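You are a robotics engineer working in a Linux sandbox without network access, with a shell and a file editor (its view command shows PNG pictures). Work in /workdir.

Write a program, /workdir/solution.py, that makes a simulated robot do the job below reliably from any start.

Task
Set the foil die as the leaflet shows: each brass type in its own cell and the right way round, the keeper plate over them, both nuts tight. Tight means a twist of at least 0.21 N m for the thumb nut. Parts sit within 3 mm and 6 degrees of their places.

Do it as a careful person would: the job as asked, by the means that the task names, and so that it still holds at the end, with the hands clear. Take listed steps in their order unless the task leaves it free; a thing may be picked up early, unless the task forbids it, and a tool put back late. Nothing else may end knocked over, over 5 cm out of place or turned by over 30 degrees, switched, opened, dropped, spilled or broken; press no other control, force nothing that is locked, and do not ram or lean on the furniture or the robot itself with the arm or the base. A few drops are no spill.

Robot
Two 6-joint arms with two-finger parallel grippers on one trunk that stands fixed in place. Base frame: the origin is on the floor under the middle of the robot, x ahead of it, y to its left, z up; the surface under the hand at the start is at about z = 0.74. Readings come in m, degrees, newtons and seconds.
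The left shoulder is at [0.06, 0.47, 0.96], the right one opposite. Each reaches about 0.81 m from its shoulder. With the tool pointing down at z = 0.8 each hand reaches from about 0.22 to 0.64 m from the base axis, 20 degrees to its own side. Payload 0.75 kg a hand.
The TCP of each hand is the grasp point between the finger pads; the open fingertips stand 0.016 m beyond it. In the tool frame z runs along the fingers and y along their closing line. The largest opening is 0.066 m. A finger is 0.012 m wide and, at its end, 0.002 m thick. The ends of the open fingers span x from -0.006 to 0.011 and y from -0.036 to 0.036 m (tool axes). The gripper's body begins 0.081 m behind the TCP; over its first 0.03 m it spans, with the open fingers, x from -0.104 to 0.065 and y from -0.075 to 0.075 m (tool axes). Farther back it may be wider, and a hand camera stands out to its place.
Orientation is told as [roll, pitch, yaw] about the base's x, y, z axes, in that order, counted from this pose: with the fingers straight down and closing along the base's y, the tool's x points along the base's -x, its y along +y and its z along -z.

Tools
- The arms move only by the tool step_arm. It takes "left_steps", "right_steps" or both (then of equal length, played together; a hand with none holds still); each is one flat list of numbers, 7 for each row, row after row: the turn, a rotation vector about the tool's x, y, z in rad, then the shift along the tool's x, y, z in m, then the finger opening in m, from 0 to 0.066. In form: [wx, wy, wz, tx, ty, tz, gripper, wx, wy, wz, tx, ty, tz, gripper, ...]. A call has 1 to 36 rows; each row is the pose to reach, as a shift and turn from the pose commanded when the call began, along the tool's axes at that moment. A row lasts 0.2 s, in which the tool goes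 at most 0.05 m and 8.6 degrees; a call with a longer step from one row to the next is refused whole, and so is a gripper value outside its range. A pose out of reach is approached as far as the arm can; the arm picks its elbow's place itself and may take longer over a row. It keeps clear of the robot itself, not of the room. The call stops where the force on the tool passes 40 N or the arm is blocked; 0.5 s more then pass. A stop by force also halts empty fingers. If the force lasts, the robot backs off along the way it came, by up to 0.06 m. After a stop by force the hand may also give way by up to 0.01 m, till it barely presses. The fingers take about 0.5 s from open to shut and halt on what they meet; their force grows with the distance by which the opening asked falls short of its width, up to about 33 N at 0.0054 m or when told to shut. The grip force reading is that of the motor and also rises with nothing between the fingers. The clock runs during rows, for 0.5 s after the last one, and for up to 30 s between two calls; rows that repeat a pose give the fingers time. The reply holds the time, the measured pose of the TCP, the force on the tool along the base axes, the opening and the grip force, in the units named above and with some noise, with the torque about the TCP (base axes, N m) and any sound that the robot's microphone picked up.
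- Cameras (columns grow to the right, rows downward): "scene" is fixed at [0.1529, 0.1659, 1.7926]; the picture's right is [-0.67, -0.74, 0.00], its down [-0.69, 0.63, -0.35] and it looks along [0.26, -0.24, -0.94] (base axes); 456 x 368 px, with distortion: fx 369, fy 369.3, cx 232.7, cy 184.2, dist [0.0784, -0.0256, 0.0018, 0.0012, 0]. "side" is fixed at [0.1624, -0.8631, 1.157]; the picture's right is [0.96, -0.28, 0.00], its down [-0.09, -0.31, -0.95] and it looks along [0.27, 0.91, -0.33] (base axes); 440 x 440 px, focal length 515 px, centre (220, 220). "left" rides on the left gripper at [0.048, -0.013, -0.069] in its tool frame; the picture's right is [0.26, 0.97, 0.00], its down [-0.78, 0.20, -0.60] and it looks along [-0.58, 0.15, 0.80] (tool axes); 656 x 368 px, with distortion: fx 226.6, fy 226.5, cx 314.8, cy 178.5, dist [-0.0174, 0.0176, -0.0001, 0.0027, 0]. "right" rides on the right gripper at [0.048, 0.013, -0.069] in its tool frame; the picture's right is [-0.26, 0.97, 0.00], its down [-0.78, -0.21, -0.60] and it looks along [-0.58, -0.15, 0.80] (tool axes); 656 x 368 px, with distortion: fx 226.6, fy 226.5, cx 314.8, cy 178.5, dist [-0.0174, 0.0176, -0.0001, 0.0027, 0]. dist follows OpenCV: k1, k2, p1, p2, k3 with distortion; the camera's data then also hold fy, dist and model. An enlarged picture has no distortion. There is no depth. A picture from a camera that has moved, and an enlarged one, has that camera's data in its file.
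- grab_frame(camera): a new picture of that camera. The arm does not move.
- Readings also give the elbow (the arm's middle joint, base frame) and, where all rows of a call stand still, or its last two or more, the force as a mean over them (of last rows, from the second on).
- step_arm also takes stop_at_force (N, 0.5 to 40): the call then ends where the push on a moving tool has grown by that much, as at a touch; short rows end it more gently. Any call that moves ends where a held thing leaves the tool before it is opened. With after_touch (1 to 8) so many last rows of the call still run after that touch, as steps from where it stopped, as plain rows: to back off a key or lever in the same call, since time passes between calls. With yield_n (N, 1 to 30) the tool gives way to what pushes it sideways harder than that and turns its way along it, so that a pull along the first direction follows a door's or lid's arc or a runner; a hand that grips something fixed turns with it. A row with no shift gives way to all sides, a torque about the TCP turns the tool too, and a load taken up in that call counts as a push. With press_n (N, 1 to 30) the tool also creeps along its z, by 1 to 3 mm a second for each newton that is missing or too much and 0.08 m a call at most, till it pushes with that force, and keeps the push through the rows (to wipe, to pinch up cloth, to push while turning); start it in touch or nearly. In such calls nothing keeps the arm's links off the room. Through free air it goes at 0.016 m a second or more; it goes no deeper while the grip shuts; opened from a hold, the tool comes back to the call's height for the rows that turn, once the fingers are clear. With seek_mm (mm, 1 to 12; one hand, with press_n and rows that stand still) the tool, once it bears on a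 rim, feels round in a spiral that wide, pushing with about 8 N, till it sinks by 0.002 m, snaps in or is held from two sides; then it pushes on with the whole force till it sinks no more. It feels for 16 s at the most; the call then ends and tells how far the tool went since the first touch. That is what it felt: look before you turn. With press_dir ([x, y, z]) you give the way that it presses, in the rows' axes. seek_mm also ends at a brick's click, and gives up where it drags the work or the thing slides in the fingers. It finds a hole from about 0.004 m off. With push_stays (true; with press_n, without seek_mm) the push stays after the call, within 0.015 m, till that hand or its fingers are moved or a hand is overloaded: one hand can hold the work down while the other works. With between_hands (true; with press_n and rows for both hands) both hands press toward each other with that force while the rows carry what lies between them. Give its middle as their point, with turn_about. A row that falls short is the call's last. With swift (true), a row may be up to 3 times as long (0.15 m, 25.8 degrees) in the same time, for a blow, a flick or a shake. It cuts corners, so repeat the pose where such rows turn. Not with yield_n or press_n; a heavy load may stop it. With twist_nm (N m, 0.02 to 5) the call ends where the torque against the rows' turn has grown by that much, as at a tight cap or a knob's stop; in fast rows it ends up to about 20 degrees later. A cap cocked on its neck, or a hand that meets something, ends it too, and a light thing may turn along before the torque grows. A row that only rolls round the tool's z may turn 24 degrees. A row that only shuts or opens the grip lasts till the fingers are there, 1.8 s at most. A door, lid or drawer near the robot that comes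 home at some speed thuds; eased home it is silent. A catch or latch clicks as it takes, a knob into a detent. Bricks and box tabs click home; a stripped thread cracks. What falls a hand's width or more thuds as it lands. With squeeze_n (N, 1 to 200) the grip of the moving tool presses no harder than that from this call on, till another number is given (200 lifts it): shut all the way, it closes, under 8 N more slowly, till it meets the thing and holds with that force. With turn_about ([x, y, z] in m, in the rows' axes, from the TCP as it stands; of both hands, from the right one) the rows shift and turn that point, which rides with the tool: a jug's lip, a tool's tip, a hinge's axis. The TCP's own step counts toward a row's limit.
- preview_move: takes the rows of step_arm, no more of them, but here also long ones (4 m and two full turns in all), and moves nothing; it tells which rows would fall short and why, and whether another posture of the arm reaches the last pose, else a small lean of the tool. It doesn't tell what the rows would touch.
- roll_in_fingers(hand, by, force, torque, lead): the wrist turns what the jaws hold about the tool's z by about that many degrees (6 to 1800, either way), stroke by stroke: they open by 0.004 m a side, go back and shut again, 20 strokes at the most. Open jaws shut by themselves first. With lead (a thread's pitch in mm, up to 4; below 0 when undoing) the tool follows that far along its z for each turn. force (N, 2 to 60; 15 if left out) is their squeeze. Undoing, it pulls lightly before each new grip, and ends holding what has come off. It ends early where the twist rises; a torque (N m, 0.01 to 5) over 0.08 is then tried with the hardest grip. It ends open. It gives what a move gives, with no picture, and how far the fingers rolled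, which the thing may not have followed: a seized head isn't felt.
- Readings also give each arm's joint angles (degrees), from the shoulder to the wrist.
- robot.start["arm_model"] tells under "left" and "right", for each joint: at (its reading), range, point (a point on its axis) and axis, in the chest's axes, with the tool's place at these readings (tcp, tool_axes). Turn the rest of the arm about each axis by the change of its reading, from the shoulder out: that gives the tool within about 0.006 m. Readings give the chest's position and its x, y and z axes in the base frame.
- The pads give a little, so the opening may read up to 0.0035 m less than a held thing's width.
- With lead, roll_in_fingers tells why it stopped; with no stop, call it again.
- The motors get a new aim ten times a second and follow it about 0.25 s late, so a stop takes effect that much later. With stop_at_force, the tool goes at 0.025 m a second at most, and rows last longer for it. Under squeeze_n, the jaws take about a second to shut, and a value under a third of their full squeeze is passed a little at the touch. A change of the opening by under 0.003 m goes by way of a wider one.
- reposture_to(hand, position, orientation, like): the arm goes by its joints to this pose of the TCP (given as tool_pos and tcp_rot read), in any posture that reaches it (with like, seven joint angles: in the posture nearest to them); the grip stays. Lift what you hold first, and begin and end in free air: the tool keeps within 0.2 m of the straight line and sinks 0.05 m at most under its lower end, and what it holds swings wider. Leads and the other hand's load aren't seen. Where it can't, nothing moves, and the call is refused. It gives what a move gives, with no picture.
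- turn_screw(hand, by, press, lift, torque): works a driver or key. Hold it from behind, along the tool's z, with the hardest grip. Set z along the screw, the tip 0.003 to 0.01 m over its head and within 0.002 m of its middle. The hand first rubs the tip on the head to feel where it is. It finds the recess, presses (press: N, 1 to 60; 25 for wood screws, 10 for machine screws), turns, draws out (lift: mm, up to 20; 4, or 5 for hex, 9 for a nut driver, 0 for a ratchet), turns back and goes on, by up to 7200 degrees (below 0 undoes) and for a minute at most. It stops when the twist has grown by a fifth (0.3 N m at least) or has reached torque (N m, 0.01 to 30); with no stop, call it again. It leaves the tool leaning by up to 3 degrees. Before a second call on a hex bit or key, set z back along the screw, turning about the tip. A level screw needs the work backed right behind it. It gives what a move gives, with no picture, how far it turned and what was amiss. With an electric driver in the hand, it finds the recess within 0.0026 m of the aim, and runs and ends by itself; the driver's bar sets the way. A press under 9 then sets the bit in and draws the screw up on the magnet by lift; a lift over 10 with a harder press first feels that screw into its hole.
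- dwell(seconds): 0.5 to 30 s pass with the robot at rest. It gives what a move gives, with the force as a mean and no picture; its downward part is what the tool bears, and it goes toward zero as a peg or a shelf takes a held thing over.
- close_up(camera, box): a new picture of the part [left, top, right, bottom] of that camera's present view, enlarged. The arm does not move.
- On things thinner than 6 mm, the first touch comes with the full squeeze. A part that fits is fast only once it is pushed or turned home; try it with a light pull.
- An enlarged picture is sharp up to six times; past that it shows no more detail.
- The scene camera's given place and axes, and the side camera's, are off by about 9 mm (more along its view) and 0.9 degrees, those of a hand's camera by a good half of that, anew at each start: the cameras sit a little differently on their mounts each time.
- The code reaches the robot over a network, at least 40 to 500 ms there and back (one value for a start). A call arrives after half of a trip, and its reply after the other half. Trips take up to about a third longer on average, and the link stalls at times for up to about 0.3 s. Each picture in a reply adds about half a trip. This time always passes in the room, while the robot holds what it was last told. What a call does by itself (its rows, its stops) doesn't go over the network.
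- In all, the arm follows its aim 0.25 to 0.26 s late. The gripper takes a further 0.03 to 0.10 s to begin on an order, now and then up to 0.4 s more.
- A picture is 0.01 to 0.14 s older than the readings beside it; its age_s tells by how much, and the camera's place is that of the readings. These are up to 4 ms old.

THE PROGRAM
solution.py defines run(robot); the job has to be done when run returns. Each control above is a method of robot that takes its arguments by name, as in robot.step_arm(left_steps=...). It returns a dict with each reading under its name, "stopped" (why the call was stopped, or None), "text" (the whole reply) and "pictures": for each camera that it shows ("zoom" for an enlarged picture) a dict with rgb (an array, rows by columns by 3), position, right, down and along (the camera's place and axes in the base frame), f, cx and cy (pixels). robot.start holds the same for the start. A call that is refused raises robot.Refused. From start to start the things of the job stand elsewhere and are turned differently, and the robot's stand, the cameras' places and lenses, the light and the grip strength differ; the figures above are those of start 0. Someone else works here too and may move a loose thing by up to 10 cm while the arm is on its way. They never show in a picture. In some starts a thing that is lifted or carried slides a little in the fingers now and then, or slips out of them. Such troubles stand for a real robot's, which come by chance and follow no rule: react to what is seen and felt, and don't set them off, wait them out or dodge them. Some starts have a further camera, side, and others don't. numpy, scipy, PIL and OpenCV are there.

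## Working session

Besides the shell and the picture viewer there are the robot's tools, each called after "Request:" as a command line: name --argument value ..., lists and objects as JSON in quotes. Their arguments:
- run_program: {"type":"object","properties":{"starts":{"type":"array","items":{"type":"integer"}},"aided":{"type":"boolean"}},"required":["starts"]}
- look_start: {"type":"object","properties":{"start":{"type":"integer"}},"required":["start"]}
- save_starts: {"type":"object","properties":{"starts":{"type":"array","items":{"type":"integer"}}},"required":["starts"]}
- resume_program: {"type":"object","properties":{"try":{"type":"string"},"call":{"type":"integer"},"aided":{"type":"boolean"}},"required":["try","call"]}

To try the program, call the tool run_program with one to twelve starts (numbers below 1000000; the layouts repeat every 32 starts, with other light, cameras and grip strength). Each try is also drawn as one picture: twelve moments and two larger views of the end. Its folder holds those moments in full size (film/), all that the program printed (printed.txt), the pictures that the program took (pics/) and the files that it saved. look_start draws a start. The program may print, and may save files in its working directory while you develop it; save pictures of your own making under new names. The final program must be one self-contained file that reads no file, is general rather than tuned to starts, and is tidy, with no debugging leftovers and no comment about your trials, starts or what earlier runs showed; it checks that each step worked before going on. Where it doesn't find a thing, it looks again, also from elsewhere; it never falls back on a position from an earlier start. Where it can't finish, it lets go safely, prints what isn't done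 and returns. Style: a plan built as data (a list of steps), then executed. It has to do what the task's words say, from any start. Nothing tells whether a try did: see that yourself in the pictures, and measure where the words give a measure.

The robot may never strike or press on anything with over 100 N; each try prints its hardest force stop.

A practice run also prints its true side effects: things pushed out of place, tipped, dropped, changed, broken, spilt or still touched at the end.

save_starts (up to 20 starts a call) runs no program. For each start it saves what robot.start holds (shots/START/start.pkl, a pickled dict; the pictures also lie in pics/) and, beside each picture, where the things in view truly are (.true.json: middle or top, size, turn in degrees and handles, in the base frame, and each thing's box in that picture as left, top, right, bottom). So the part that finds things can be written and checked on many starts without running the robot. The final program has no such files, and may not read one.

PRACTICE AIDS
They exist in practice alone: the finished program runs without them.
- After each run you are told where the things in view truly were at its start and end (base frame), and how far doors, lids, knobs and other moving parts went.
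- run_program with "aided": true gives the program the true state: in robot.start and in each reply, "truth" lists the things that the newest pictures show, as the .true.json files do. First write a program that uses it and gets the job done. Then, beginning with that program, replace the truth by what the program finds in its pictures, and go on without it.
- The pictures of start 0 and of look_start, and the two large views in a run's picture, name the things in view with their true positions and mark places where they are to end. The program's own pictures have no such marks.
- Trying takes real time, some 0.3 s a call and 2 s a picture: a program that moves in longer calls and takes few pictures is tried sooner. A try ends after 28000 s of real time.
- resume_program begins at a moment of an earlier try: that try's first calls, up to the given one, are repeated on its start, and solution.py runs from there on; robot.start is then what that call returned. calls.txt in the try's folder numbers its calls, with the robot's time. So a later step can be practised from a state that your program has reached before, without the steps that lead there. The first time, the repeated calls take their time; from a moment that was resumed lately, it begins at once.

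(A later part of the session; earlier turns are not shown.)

```bash
cd /workdir && sed -n 420,960p final_solution.py
```

```text
        points = np.reshape(points, (-1, 1, 3)) + box_corners([-margin] * 3, [margin] * 3)
        u = np.clip(self.pixels(points.reshape(-1, 3)), 0, self.size)
        half = self.size / 2 * np.clip((np.ptp(u, axis=0) / self.size).max(), 1 / 6, 1)
        middle = np.clip((u.min(0) + u.max(0)) / 2, half, self.size - half)
        return np.clip([middle - half, middle + half], 0, self.size).ravel().tolist()

    def hull(self, points, into):
        u = np.clip(self.pixels(points), -5000, 5000)
        return cv2.fillConvexPoly(into, cv2.convexHull(np.round(u).astype(np.int32)), 1)

    def hide(self, points):
        """Marks what lies behind a convex body as unseen."""
        self.hull(points, self.hidden)

    def sees(self, pixels, hidden=None, rim=3):
        u = np.round(pixels).astype(int)
        inside = ((u >= rim) & (u < self.size - rim)).all(-1)
        u = np.clip(u, 0, self.size - 1)
        return inside & ((self.hidden if hidden is None else hidden)[u[..., 1], u[..., 0]] == 0)

    def channel(self, name, blur=0.8):
        if (name, blur) not in self.channels:
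            self.channels[name, blur] = cv2.GaussianBlur(self.rgb @ np.float32(CHANNELS[name]), (0, 0), blur)
        return self.channels[name, blur]

    def distance(self, pose):
        return max(norm(pose[:3, 3] - self.pose[:3, 3]), 0.02)

    def reaches(self, pose, first):
        """Search widths in pixels for a fit that begins `first` metres off."""
        return np.geomspace(max(2.5, first * self.f / self.distance(pose)), 2, 4).round()

    def redraw(self, image, pose, half, cell, border=0):
        """An image of this view's size redrawn on the plane of `pose`; columns go along its x, rows along its y."""
        k = np.array([[self.f, 0, self.centre[0]], [0, self.f, self.centre[1]], [0, 0, 1]])
        count = 2 * np.round(np.array(half) / cell).astype(int) + 1
        grid = np.array([[cell, 0, -cell * (count[0] // 2)], [0, cell, -cell * (count[1] // 2)], [0, 0, 1]])
        return cv2.warpPerspective(image, k @ (inv(self.pose) @ pose)[:3][:, [0, 1, 3]] @ grid, tuple(count.tolist()),
                                   flags=cv2.WARP_INVERSE_MAP | cv2.INTER_LINEAR, borderValue=border)

    def plan(self, channel, pose, half, cell, border=0):
        blur = max(0.8, round(0.4 * self.f * cell / self.distance(pose)))
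        return self.redraw(self.channel(channel, blur), pose, half, cell, border)

    def facing(self, point):
        """The plane through a point that faces the camera."""
        z = (self.pose[:3, 3] - point) / norm(self.pose[:3, 3] - point)
        x = np.cross(self.pose[:3, 1], z)
        x /= norm(x)
        return frame(np.column_stack([x, np.cross(z, x), z]), point)


def edge(a, b, bright, step, trim=0.0):
    """Points along a line, each with the line's direction and the side on which the picture is brighter."""
    a, b = np.array(a, float), np.array(b, float)
    length = norm(b - a)
    count = max(1, int((length - 2 * trim) / step))
    along = trim + (np.arange(count) + 0.5) / count * (length - 2 * trim)
    return np.column_stack([a + np.outer(along, b - a) / length, np.tile(np.r_[(b - a) / length, bright], (count, 1))])


def outline(corners, z, sign, step, trim=0.0):
    """The edges of a level, anticlockwise polygon; sign 1 where it is brighter outside."""
    corners = np.array(corners, float)
    return np.vstack([edge([*a, z], [*b, z], sign * np.array([b[1] - a[1], a[0] - b[0], 0]) / norm(b - a), step, trim)
                      for a, b in zip(corners, np.roll(corners, -1, 0))])


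def rectangle(x, y, half_x, half_y):
    return np.array([[x - half_x, y - half_y], [x + half_x, y - half_y], [x + half_x, y + half_y],
                     [x - half_x, y + half_y]])


def ring(x, y, z, radius, sign, count=24):
    c, s = np.cos(np.arange(count) * 2 * np.pi / count), np.sin(np.arange(count) * 2 * np.pi / count)
    return np.column_stack([x + radius * c, y + radius * s, z + 0 * c, -s, c, 0 * c, sign * c, sign * s, 0 * c])


def find_edges(view, pose, edges, channel, reach, hidden=None):
    """Looks across each model edge for a step in the picture.

    Gives the model points for which one was found, its pixels and normals, and how many points were in sight.
    """
    u = view.pixels(carry(pose, edges[:, :3]))
    sight = view.sees(u, hidden)
    edges, u = edges[sight], u[sight]
    if not len(edges):
        return edges[:, :3], u, u, 0
    along, bright = (view.pixels(carry(pose, edges[:, :3] + edges[:, k:k + 3] * 1e-4)) - u for k in (3, 6))
    along /= norm(along, axis=1)[:, None] + 1e-12
    normal = along[:, ::-1] * (-1, 1)
    normal *= np.sign((normal * bright).sum(1))[:, None]
    offsets = np.arange(-reach - 1.5, reach + 1.51, 0.5)
    profile = 0
    for aside in (-1.5, 0, 1.5):
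        at = np.float32(u[:, None] + normal[:, None] * offsets[:, None] + along[:, None] * aside)
        profile += cv2.remap(view.channel(channel), at, None, cv2.INTER_LINEAR, borderMode=cv2.BORDER_REPLICATE) / 3
    slope, offsets = profile[:, 4:] - profile[:, :-4], offsets[2:-2]
    k = np.clip(np.argmax(slope * np.exp(-0.5 * (offsets / reach) ** 2), 1), 1, len(offsets) - 2)
    a, b, c = (slope[np.arange(len(k)), k + d] for d in (-1, 0, 1))
    offset = offsets[k] + 0.25 * np.clip((a - c) / np.minimum(a - 2 * b + c, -1e-6), -2, 2)
    good = (b > 5) & (b >= a) & (b >= c)
    return edges[good, :3], (u + normal * offset[:, None])[good], normal[good], len(edges)


class Fit:
    """A body's pose fitted to edges in pictures.

    `model(view, pose)` lists (edges, channel, hidden); `spread` is the doubt of the first guess in the body's
    axes, in m and rad; `reaches` are the search widths in pixels, round after round.
    """

    def __init__(self, views, guess, model, spread, reaches=(8, 5, 3, 2)):
        prior = np.diag(1 / np.square(spread))
        self.pose, self.count, self.share, self.weight = guess, 0, 0.0, prior
        for reach in reaches:
            found = [(view, *find_edges(view, self.pose, edges, channel, reach, hidden))
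                     for view in views for edges, channel, hidden in model(view, self.pose)]
            if sum(len(f[1]) for f in found) < 8:
                self.count, self.share = 0, 0.0
                return
            for _ in range(4):
                r, jac = (np.concatenate(part) for part in zip(*(self.linearise(*f[:4]) for f in found)))
                w = 1 / (1 + (r / (0.3 * reach)) ** 2) / max(0.4 * reach, 1.2) ** 2
                self.weight = jac.T @ (jac * w[:, None]) + prior
                pull = jac.T @ (w * r) + prior @ to_twist(inv(guess) @ self.pose)
                self.pose = self.pose @ from_twist(-np.linalg.solve(self.weight, pull))
            self.count = int((abs(r) < 1).sum())
            self.share = self.count / sum(f[4] for f in found)

    def linearise(self, view, points, pixels, normals):
        m = inv(view.pose) @ self.pose
        p = carry(m, points)
        ray = p[:, :2] / p[:, 2:]
        slope = np.column_stack([normals, -(normals * ray).sum(1)]) * view.f / p[:, 2:] @ m[:3, :3]
        return ((view.f * ray + view.centre - pixels) * normals).sum(1), np.hstack([slope, np.cross(points, slope)])


def spread(across, up, tilt, yaw):
    """A pose's doubt from mm and degrees."""
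    return np.array([across * MM, across * MM, up * MM, tilt * DEG, tilt * DEG, yaw * DEG])


def best_match(plan, template, cell):
    """A template's best score on a plan, and its offset there from the middle."""
    scores = cv2.matchTemplate(plan, template, cv2.TM_CCOEFF_NORMED)
    _, best, _, at = cv2.minMaxLoc(scores)
    return best, (np.array(at) - np.array(scores.shape[::-1]) // 2) * cell


def match_turned(view, channel, pose, half, cell, template, yaws, scales=(1,), border=0):
    """Slides a template over a plane at several turns and scales; gives (score, pose) for each, best first."""
    results = []
    for yaw in yaws:
        for scale in scales:
            plane = pose @ turn(2, yaw)
            plane[:3, 3] += (pose[:3, 3] - view.pose[:3, 3]) * (1 / scale - 1)
            score, offset = best_match(view.plan(channel, plane, half, cell, border), template, cell)
            results.append((score, plane @ shift(*offset)))
    return sorted(results, key=lambda result: -result[0])


def drawing(half, cell, ground, shapes):
    """A template: polygons, each with its brightness, on a plain ground."""
    count = 2 * np.round(np.array(half) / cell).astype(int) + 1
    image = np.full(count[::-1] * 4, ground, np.float32)
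    for corners, value in shapes:
        at = (np.array(corners) / cell + count / 2) * 4 - 0.5
        cv2.fillPoly(image, [np.round(at * 16).astype(np.int32)], value, shift=4)
    return cv2.resize(image, tuple(count.tolist()), interpolation=cv2.INTER_AREA)


# ---------------------------------------------------------------- the die
# Its frame: the middle of its top face, x away from the robot, y to the left.

DIE_HALF, DIE_HEIGHT = (0.06, 0.14), 0.0174
CELL_HALF, CELL_PITCH, CELL_DEPTH = (0.0156, 0.00864), 0.02012, 0.0074
CELLS = ([(0.031, (3.5 - k) * CELL_PITCH) for k in range(8)] + [(-0.031, (2 - k) * CELL_PITCH) for k in range(5)])
STUDS, STUD_HEIGHT = [(0, 0.121), (0, -0.121)], 0.02
DIE_BOXES = [((-DIE_HALF[0], -DIE_HALF[1], -DIE_HEIGHT), (*DIE_HALF, 0)),
             ((-0.05, -0.165, -0.02), (0.05, 0.165, -0.01)),
             *(((x - 0.004, y - 0.004, 0), (x + 0.004, y + 0.004, STUD_HEIGHT)) for x, y in STUDS)]
DIE_CORNERS = box_corners((-DIE_HALF[0], -DIE_HALF[1], 0), (*DIE_HALF, 0))
DIE_EDGES = np.vstack([outline(rectangle(0, 0, *DIE_HALF), 0, -1, 0.005)]
                      + [outline(rectangle(*cell, *CELL_HALF), 0, 1, 0.003, 0.001) for cell in CELLS])


def die_template(cell):
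    return drawing(np.add(DIE_HALF, 0.015), cell, 0,
                   [(rectangle(0, 0, *DIE_HALF), 1)] + [(rectangle(*c, *CELL_HALF), 0.3) for c in CELLS])


def die_model(view, pose):
    return [(DIE_EDGES, "grey", None)]


def fit_die(view, guesses):
    """The empty die's best fit. Its rows look much the same one cell further on, so those places are tried too."""
    return max((Fit([view], pose @ shift(y=aside), die_model, spread(20, 20, 6, 6), (10, 7, 5, 3, 2))
                for pose in guesses for aside in (0, -CELL_PITCH, CELL_PITCH)), key=lambda fit: fit.count)


def search_die(view, guess, room, yaws, scales):
    cell = 0.002
    starts = match_turned(view, "red", guess, np.add(DIE_HALF, room), cell, die_template(cell), yaws, scales, border=50)
    return fit_die(view, [guess] + [pose for _, pose in starts[:3]])


# ---------------------------------------------------------------- the types
# A type's frame: the middle of its sole, x toward the head of its glyph, z up.

FOOT = ((-0.015, -0.008, 0), (0.015, 0.008, 0.007))
BODY = ((-0.011, -0.008, 0), (0.011, 0.008, 0.025))
FACE = 0.0265

# Outlines of the glyphs as cast (mirrored), in tenths of a mm; a slash begins a hole.
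GLYPH_OUTLINES = {
    "A": "91,-18 91,18 -91,69 -91,38 -46,26 -46,-26 -91,-38 -91,-69 / 58,0 -15,-18 -15,18",
    "B": "91,15 87,34 79,46 69,55 58,59 33,59 19,54 11,46 5,38 -2,53 -13,63 -27,68 -47,69 -59,66 -68,62 -80,50 "
         "-88,34 -91,17 -91,-69 91,-69 / -62,-36 -62,13 -60,22 -52,31 -39,35 -32,35 -23,32 -16,25 -11,11 -12,-36 / "
         "18,-36 18,11 23,19 28,24 34,26 49,25 55,22 60,16 62,8 62,-36",
    "C": "-67,-51 -52,-60 -24,-68 25,-68 43,-64 56,-59 76,-44 89,-19 92,-8 90,20 85,36 76,49 63,60 47,67 41,67 "
         "32,41 46,34 52,27 58,18 61,10 61,-3 57,-16 44,-28 27,-35 8,-38 -18,-37 -31,-34 -43,-28 -52,-20 -60,-6 "
         "-61,9 -54,25 -45,34 -28,41 -39,68 -44,69 -61,61 -73,51 -82,40 -89,25 -92,13 -90,-13 -84,-30 -77,-41",
    "I": "91,-20 91,20 -91,20 -91,-20",
    "K": "91,-37 11,-37 91,27 91,65 15,4 -91,70 -91,32 -10,-19 -26,-37 -91,-37 -91,-69 91,-69",
    "M": "91,-30 -37,0 91,30 91,69 -91,69 -91,43 44,43 -91,11 -91,-11 44,-43 -91,-43 -91,-69 91,-69",
    "N": "91,-69 91,-29 -43,38 91,38 91,69 -91,69 -91,29 42,-38 -91,-38 -91,-69",
    "R": "91,-69 91,20 87,34 82,44 73,53 59,60 50,62 30,62 21,61 2,53 -5,48 -14,31 -91,70 -91,33 -24,0 -24,-36 "
         "-91,-36 -91,-69 / 10,14 13,20 17,25 29,30 41,30 49,27 58,17 61,9 61,-36 9,-36",
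    "S": "-76,-52 -70,-58 -51,-68 -44,-69 -36,-37 -47,-32 -56,-24 -62,-12 -63,11 -60,20 -54,30 -47,35 -36,36 "
         "-27,32 -19,21 -4,-33 2,-44 10,-53 20,-58 33,-62 54,-61 66,-56 79,-46 85,-36 91,-11 91,16 85,40 76,52 "
         "63,61 49,64 41,33 52,28 59,20 64,7 64,-7 61,-16 56,-23 50,-28 41,-28 33,-26 27,-20 9,40 1,53 -5,59 "
         "-18,67 -27,69 -45,69 -61,65 -77,53 -85,41 -88,30 -91,15 -91,-18 -85,-38",
    "o": "-24,-51 -10,-54 9,-54 31,-48 38,-43 47,-34 52,-24 56,-9 56,8 52,26 40,43 28,50 14,54 -10,54 -20,52 "
         "-34,46 -47,33 -54,19 -56,9 -56,-10 -49,-30 -45,-36 -35,-45 / -35,4 -30,15 -22,21 -6,24 4,25 24,20 31,15 "
         "35,5 35,-3 32,-12 24,-20 13,-23 -11,-24 -21,-21 -31,-14 -35,-7",
    "8": "-72,-54 -62,-59 -52,-63 -32,-64 -21,-61 -11,-55 -4,-48 4,-33 10,-43 18,-52 34,-58 47,-60 63,-56 70,-52 "
         "80,-43 86,-33 90,-19 92,9 85,33 73,50 63,56 53,58 32,58 18,51 11,44 6,34 -2,45 -14,57 -23,61 -42,64 "
         "-61,60 -73,52 -82,42 -88,28 -91,17 -90,-19 -82,-42 / -62,-16 -65,-10 -65,7 -62,16 -53,24 -40,26 -20,23 "
         "-14,17 -10,9 -9,-8 -12,-16 -19,-22 -26,-26 -45,-26 -52,-24 / 20,-13 17,-6 17,6 22,16 25,19 32,22 54,20 "
         "58,18 64,11 66,4 66,-5 61,-16 58,-19 48,-23 36,-23 25,-18",
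    "diamond": "92,0 0,70 -92,0 0,-70 / -35,0 0,26 35,0 0,-26",
}
GLYPHS = {name: [np.array([point.split(",") for point in loop.split()], float) / 1e4 for loop in text.split("/")]
          for name, text in GLYPH_OUTLINES.items()}
GLYPH_EDGES = {name: np.vstack([outline(loop, FACE, -1, 0.001) for loop in loops]) for name, loops in GLYPHS.items()}
# The leaflet's setting, cell by cell: the far row from left to right, then the near row.
SETTING = ["K", "S", "A", "C", "M", "I", "R", "B", "diamond", "8", "o", "N", "diamond"]
EITHER_WAY_ROUND = ("I", "N", "o", "diamond")


def box_silhouette(low, high, eye, step):
    """The edges of a box that stand against the background as seen from `eye`."""
    sides, middle, edges = np.array([low, high]), np.add(low, high) / 2, []
    facing = np.array([eye < sides[0], eye > sides[1]])
    for axis, m, n in itertools.product(range(3), (0, 1), (0, 1)):
        i, j = (axis + 1) % 3, (axis + 2) % 3
        if facing[m, i] != facing[n, j]:
            ends = sides.copy()
            ends[:, i], ends[:, j] = sides[m, i], sides[n, j]
            edges.append(edge(*ends, middle - ends.mean(0), step, 0.0007))
    return np.vstack(edges)


def beside(view, pose, edges, corners):
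    """Those edge points that lie off a convex body in the picture."""
    hull = cv2.convexHull(np.float32(view.pixels(carry(pose, corners))))
    points = view.pixels(carry(pose, edges[:, :3] - 0.03 * edges[:, 6:]))
    return edges[[cv2.pointPolygonTest(hull, u, False) < 0 for u in points.tolist()]]


def type_silhouette(view, pose):
    eye = (inv(pose) @ view.pose)[:3, 3]
    return np.vstack([beside(view, pose, box_silhouette(*box, eye, 0.0012), box_corners(*other))
                      for box, other in ((FOOT, BODY), (BODY, FOOT))])


def type_model(glyph):
    def model(view, pose):
        face_shows = (inv(pose) @ view.pose)[2, 3] > FACE + 0.015
        return [(type_silhouette(view, pose), "warm", None)] + [(GLYPH_EDGES[glyph], "red", None)] * int(face_shows)
    return model


@functools.lru_cache(None)
def glyph_template(glyph, cell):
    return drawing((0.01, 0.0072), cell, 0, [(loop, float(k == 0)) for k, loop in enumerate(GLYPHS[glyph])])


def glyph_likeness(view, pose, glyph):
    """How well the picture shows this glyph on a type at this pose; 1 at best."""
    cell = 0.00025
    face = view.plan("red", pose @ shift(z=FACE), (0.01, 0.0072), cell)
    return float(cv2.matchTemplate(face, glyph_template(glyph, cell), cv2.TM_CCOEFF_NORMED)[0, 0])


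def read_type(view, guess, room, glyphs=tuple(GLYPHS), yaws=np.arange(0, 360, 10) * DEG, doubt=spread(3, 1.5, 0.5, 8)):
    """The type within `room` of a guessed pose: its likeness, glyph and fit."""
    cell, matches = 0.0006, []
    for yaw in yaws:
        face = guess @ turn(2, yaw) @ shift(z=FACE)
        plan = view.plan("red", face, np.add((0.01, 0.0072), room), cell)
        for glyph in glyphs:
            score, offset = best_match(plan, glyph_template(glyph, cell), cell)
            matches.append((score, glyph, face @ shift(*offset, -FACE)))
    matches.sort(key=lambda match: -match[0])
    results, tried = [], []
    for score, glyph, pose in matches:
        if len(tried) == 4 or score < matches[0][0] - 0.2:
            break
        if not any(glyph == other and pose[:3, 0] @ ahead > 0.8 for other, ahead in tried):
            tried.append((glyph, pose[:3, 0]))
            fit = Fit([view], pose, type_model(glyph), doubt, view.reaches(pose, 0.0012))
            results.append((glyph_likeness(view, fit.pose, glyph), glyph, fit))
    return max(results, key=lambda result: result[0])


# ---------------------------------------------------------------- the keeper and the nuts
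# The keeper's frame: the middle of its top face, x toward the long window. A nut's: the middle of its sole.

KEEPER_HALF, KEEPER_THICKNESS, RAIL_HEIGHT = (0.054, 0.138), 0.0035, 0.014
WINDOWS = [rectangle(0.031, 0, 0.0124, 0.0795), rectangle(-0.031, 0, 0.0124, 0.0497)]
PLATE = ((-KEEPER_HALF[0], -KEEPER_HALF[1], -KEEPER_THICKNESS), (*KEEPER_HALF, 0))
HANDLE = ((-0.007, -0.016, 0), (0.007, 0.016, 0.01))
RACK = ((-0.058, -0.106, 0), (0.058, 0.106, RAIL_HEIGHT))
NUT_RADIUS, NUT_HOLE, NUT_HEIGHT, PITCH = 0.014, 0.0045, 0.02, 0.00125
NUT = ((-0.0125, -0.0125, 0), (0.0125, 0.0125, NUT_HEIGHT))
NUT_EDGES = np.vstack([ring(0, 0, NUT_HEIGHT, 0.01293, -1, 48), ring(0, 0, NUT_HEIGHT, NUT_HOLE, 1)])


def keeper_model(view, pose):
    """The plate's outline and windows: the lower edge of each wall that faces the camera, else the upper one."""
    eye, edges = (inv(pose) @ view.pose)[:3, 3], []
    for corners, sign in ((rectangle(0, 0, *KEEPER_HALF), 1), (WINDOWS[0], -1), (WINDOWS[1], -1)):
        rim = outline(corners, 0, sign, 0.004, 0.003)
        rim[:, 2] -= KEEPER_THICKNESS * (((eye - rim[:, :3]) * rim[:, 6:]).sum(1) > 0)
        edges.append(rim)
    return [(np.vstack(edges), "blue", None)]


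def search_keeper(view, guess, room, yaws, doubt=spread(5, 5, 1, 3)):
    """The keeper's best fit, with the mat or with brass showing through its windows."""
    cell, half, starts = 0.002, np.add(KEEPER_HALF, 0.008), []
    for channel, through in (("cool", 0.7), ("blue", 0.25)):
        shapes = [(rectangle(0, 0, *KEEPER_HALF), 0)] + [(window, through) for window in WINDOWS]
        template = drawing(half, cell, 1, shapes)
        starts += match_turned(view, channel, guess, half + room, cell, template, yaws, border=80)[:2]
    return max((Fit([view], pose, keeper_model, doubt, view.reaches(pose, 0.005)) for _, pose in starts),
               key=lambda fit: fit.count)


def fit_keeper(views, guess):
    """The keeper's pose from several views, and the share of its edges that each of them then shows."""
    def best(starts):
        return max((Fit(views, start, keeper_model, spread(8, 8, 5, 3), (12, 8, 5, 4)) for start in starts),
                   key=lambda fit: fit.count).pose

    yaws = np.arange(-4, 5, 2) * DEG
    pose = best([guess] + [search_keeper(view, shift(z=rise) @ guess, 0.03, yaws, spread(5, 6, 4, 3)).pose
                           for view in views[:2] for rise in (-0.01, 0.005, 0.02)])
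    pose = best([pose @ shift(y=along) for along in np.arange(-3, 4) * 0.007])
    return pose, [Fit([view], pose, keeper_model, spread(2, 2, 0.5, 0.5), (6, 4, 3, 2)).share for view in views]


def read_nut(view, guess, room, doubt):
    """The nut within `room` of a guessed pose: its likeness and fit."""
    cell = 0.0005
    template = drawing((0.016, 0.016), cell, 0, [(NUT_EDGES[:48, :2], 1), (NUT_EDGES[48:, :2], 0)])
    score, face = match_turned(view, "red", guess @ shift(z=NUT_HEIGHT), np.add((0.016, 0.016), room), cell,
                               template, [0])[0]
    pose = face @ shift(z=-NUT_HEIGHT)
    return score, Fit([view], pose, lambda *_: [(NUT_EDGES, "red", None)], doubt, view.reaches(pose, 0.0015))


# ---------------------------------------------------------------- the loose parts

Grip = collections.namedtuple("Grip", "hold width lean")
MIDDLE = (0, 0, 0.012)


def make_grip(height, heading, lean, width):
    """The fingertips 2 mm past a point on the part's axis; angles in degrees."""
    return Grip(shift(z=height) @ leaning(heading * DEG, lean * DEG) @ shift(z=0.002) @ inv(TIP), width, lean * DEG)


def solid(*sections):
    """The faces of a convex body from its level sections (outline, height), the lowest first."""
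    loops = [np.column_stack([corners, np.full(len(corners), z)]) for corners, z in sections]
    walls = [np.array([a[k - 1], a[k], b[k], b[k - 1]]) for a, b in zip(loops, loops[1:]) for k in range(len(a))]
    return [loops[0][::-1], *walls, loops[-1]]


def disc(radius):
    return ring(0, 0, 0, radius, 1, 20)[:, :2]


def brassness(red, green, blue):
    return np.clip(((green - blue) / (green + blue + 10) - 0.2) / 0.15, -1, 1)


class Part:
    """A loose thing: where it was last seen, and whether it is in its place.

    Each kind gives the boxes that it fills, its grips, and the turns about its axis that leave it the same. Small parts
    also give their faces (lower body, upper body), how they can come to rest, and how else they may be put down.
    """

    boxes, grips, spins, weight, sure = [], [], [np.eye(4)], 0.0, 0.8
    bodies, rests, releases = [], [], []

    def __init__(self, name, near):
        self.name, self.near, self.pose, self.done = name, np.array(near), None, False
        self.points = np.array([point for low, high in self.boxes for point in itertools.product(
            *(np.linspace(a, b, int((b - a) / 0.025) + 2) for a, b in zip(low, high)))])

    def lose(self):
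        """Forgets the pose, but not where to begin looking."""
        if self.pose is not None:
            self.near = self.pose[:2, 3].copy()
        self.pose, self.done = None, False

    def upright(self):
        return tilt_of(self.pose) < 25 * DEG

    def stands(self):
        """Whether the part is upright on the mat."""
        return self.upright() and self.pose[2, 3] < TABLE + 0.005

    def footing(self, pose):
        """The point under the part's middle, level with its lowest point."""
        return np.r_[carry(pose, MIDDLE)[:2], carry(pose, np.vstack(sum(self.bodies, [])))[:, 2].min()]

    def on_origin(self, pose):
        return frame(pos=-self.footing(pose)) @ pose

    def attitudes(self, tilts, step):
        """The part resting on the origin with these tilts, turned by every `step` degrees."""
        return [turn(2, yaw * DEG) @ self.on_origin(tilt) for tilt in tilts for yaw in range(0, 360, step)]

    def attitudes_near(self, pose, tilts=(0,)):
        """The part resting on the origin, a little turned from this pose and tilted by these degrees either way."""
        return [self.on_origin(from_twist(np.array([0, 0, 0, *angles]) * DEG) @ pose)
                for angles in itertools.product(tilts, tilts, range(-9, 10, 3))]


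class Type(Part):
    boxes = [FOOT, BODY, ((-0.009, -0.007, 0.02), (0.009, 0.007, FACE))]
    leans = [-42, -28, -14, 0, 12, 22, 29, 35, 42, *range(50, 181, 10), *range(-170, -49, 10)]
    grips = [make_grip(0.016, heading, lean, 0.016) if heading % 180 == 0
             else make_grip(0.016, heading, lean, 0.022) if abs(lean) <= 80 else make_grip(0.0035, heading, lean, 0.03)
             for heading, lean in itertools.product((90, -90, 0, 180), leans)]
    bodies = [solid(*((rectangle(0, 0, *box[1][:2]), z) for _, _, z in box)) for box in (FOOT, BODY)]
    rests = [np.eye(4), turn(0, 90 * DEG), turn(1, 103 * DEG), turn(0, np.pi)]
    releases = [turn(axis, sign * tilt * DEG)
                for axis, tilt in ((0, 15), (1, 18), (0, 90), (1, 103)) for sign in (1, -1)]
    colour = staticmethod(brassness)

    def looks(self, number, face, mirrored):
        """A shade that tells a face from its neighbours, and whether the face has the part's colour."""
        return 1.0 + 7 * number % 11, float(face is not self.bodies[1][-1])

    def read(self, view, pose, room, held=False):
        options = ((0,), spread(2, 2, 3, 2)) if held else ()
        score, _, fit = read_type(view, pose, room, (self.name,), *options)
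        if self.name in EITHER_WAY_ROUND and fit.pose[:3, 0] @ pose[:3, 0] < 0:
            fit.pose = fit.pose @ turn(2, np.pi)
        return score, fit


class Nut(Part):
    boxes, sure = [NUT], 0.7
    grips = [make_grip(0.0125, 0, lean, 2 * NUT_RADIUS) for lean in range(-170, 181, 10)]
    spins = [turn(2, yaw * DEG) for yaw in range(0, 360, 30)]
    bodies = [solid((disc(0.0088), 0), (disc(0.0088), 0.0055)) + solid((disc(NUT_HOLE), 0))[:1],
              solid((disc(0.0088), 0.0055), (disc(NUT_RADIUS), 0.0075), (disc(0.0138), NUT_HEIGHT))
              + solid((disc(NUT_HOLE), NUT_HEIGHT))[1:]]
    rests = [turn(1, tilt * DEG) for tilt in range(0, 181, 15)]
    releases = [turn(1, tilt * DEG) for tilt in (15, 90)]

    @staticmethod
    def colour(red, green, blue):
        grey = np.clip((0.12 - (blue - red) / (blue + red + 10)) / 0.08, -1, 1)
        return np.minimum(np.minimum(grey, -brassness(red, green, blue)), np.clip(red / 25 - 3, -1, 1))

    def looks(self, number, face, mirrored):
        """Only the knurl is ribbed, and the steel shows grey where it mirrors the ceiling."""
        knurl = np.ptp(face[:, 2]) > 0.01
        return 500 * face[:, 2].mean() + 300 * norm(face[0, :2]) + 3 * knurl * (number % 2), float(mirrored[2] > 0)

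    def read(self, view, pose, room, held=False):
        return read_nut(view, pose, room, spread(2, 2, 3, 0.1) if held else spread(3, 1.5, 0.5, 0.1))


class Keeper(Part):
    boxes, weight = [PLATE, HANDLE], 2.3
    grips = [make_grip(0.0065, 0, lean, 0.032) for lean in (18, 24, 30, 34, 38, 42, 45)]

    def read(self, view, pose, room, held=False):
        fit = Fit([view], pose, keeper_model, spread(2, 2, 2, 1) if held else spread(room / MM / 3, 2, 0.5, 2),
                  (12, 8, 5, 3, 2))
        return 2 * fit.share, fit


# ---------------------------------------------------------------- finding a part that lies anyhow

# Scores of a match: below FAINT there is no such part; above CLEAR there is no need to search on.
FAINT, CLEAR = 45, 80


def grain(image, soft):
    """The direction of an image's edges, the same for a rise and a fall; steps well under `soft` count little."""
    across, down = (cv2.Sobel(image, cv2.CV_32F, k, 1 - k).reshape(*image.shape[:2], -1) / 8 for k in (1, 0))
    strength = (across ** 2 + down ** 2).sum(2) + soft ** 2
    return np.dstack([(across ** 2 - down ** 2).sum(2) / strength, (2 * across * down).sum(2) / strength])


def halved(*layers):
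    return cv2.GaussianBlur(np.float32(np.dstack(layers)), (0, 0), 1.2)[::2, ::2]


def portrait(view, plane, part, pose):
    """The grain and colour that a part at this pose would show, in mm on a plane that faces the camera."""
    image, eye, distance = np.zeros((105, 105, 2), np.float32), (inv(pose) @ view.pose)[:3, 3], view.distance(plane)
    onto = inv(plane) @ pose
    for body in part.bodies[::1 if eye[2] > 0.0065 else -1]:
        corners = np.array([face[:3] for face in body])
        normals = np.cross(corners[:, 1] - corners[:, 0], corners[:, 2] - corners[:, 1])
        normals /= norm(normals, axis=1)[:, None]
        rays = corners[:, 0] - eye
        slopes = (normals * rays).sum(1)
        mirrored = (rays - 2 * slopes[:, None] * normals) @ pose[:3, :3].T
        for k in np.flatnonzero(slopes < 0):
            points = carry(onto, body[k])
            at = points[:, :2] * distance / (distance - points[:, 2:]) / (MM / 2) + 52
            cv2.fillConvexPoly(image, np.round(at * 16).astype(np.int32), part.looks(k, body[k], mirrored[k]), shift=4)
    return halved(grain(image[..., 0].copy(), 0.1), image[..., 1])


def evidence(view, plane, part, half, known):
    """The grain and the part's colour in a picture; where known things of that colour lie, they say little."""
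```

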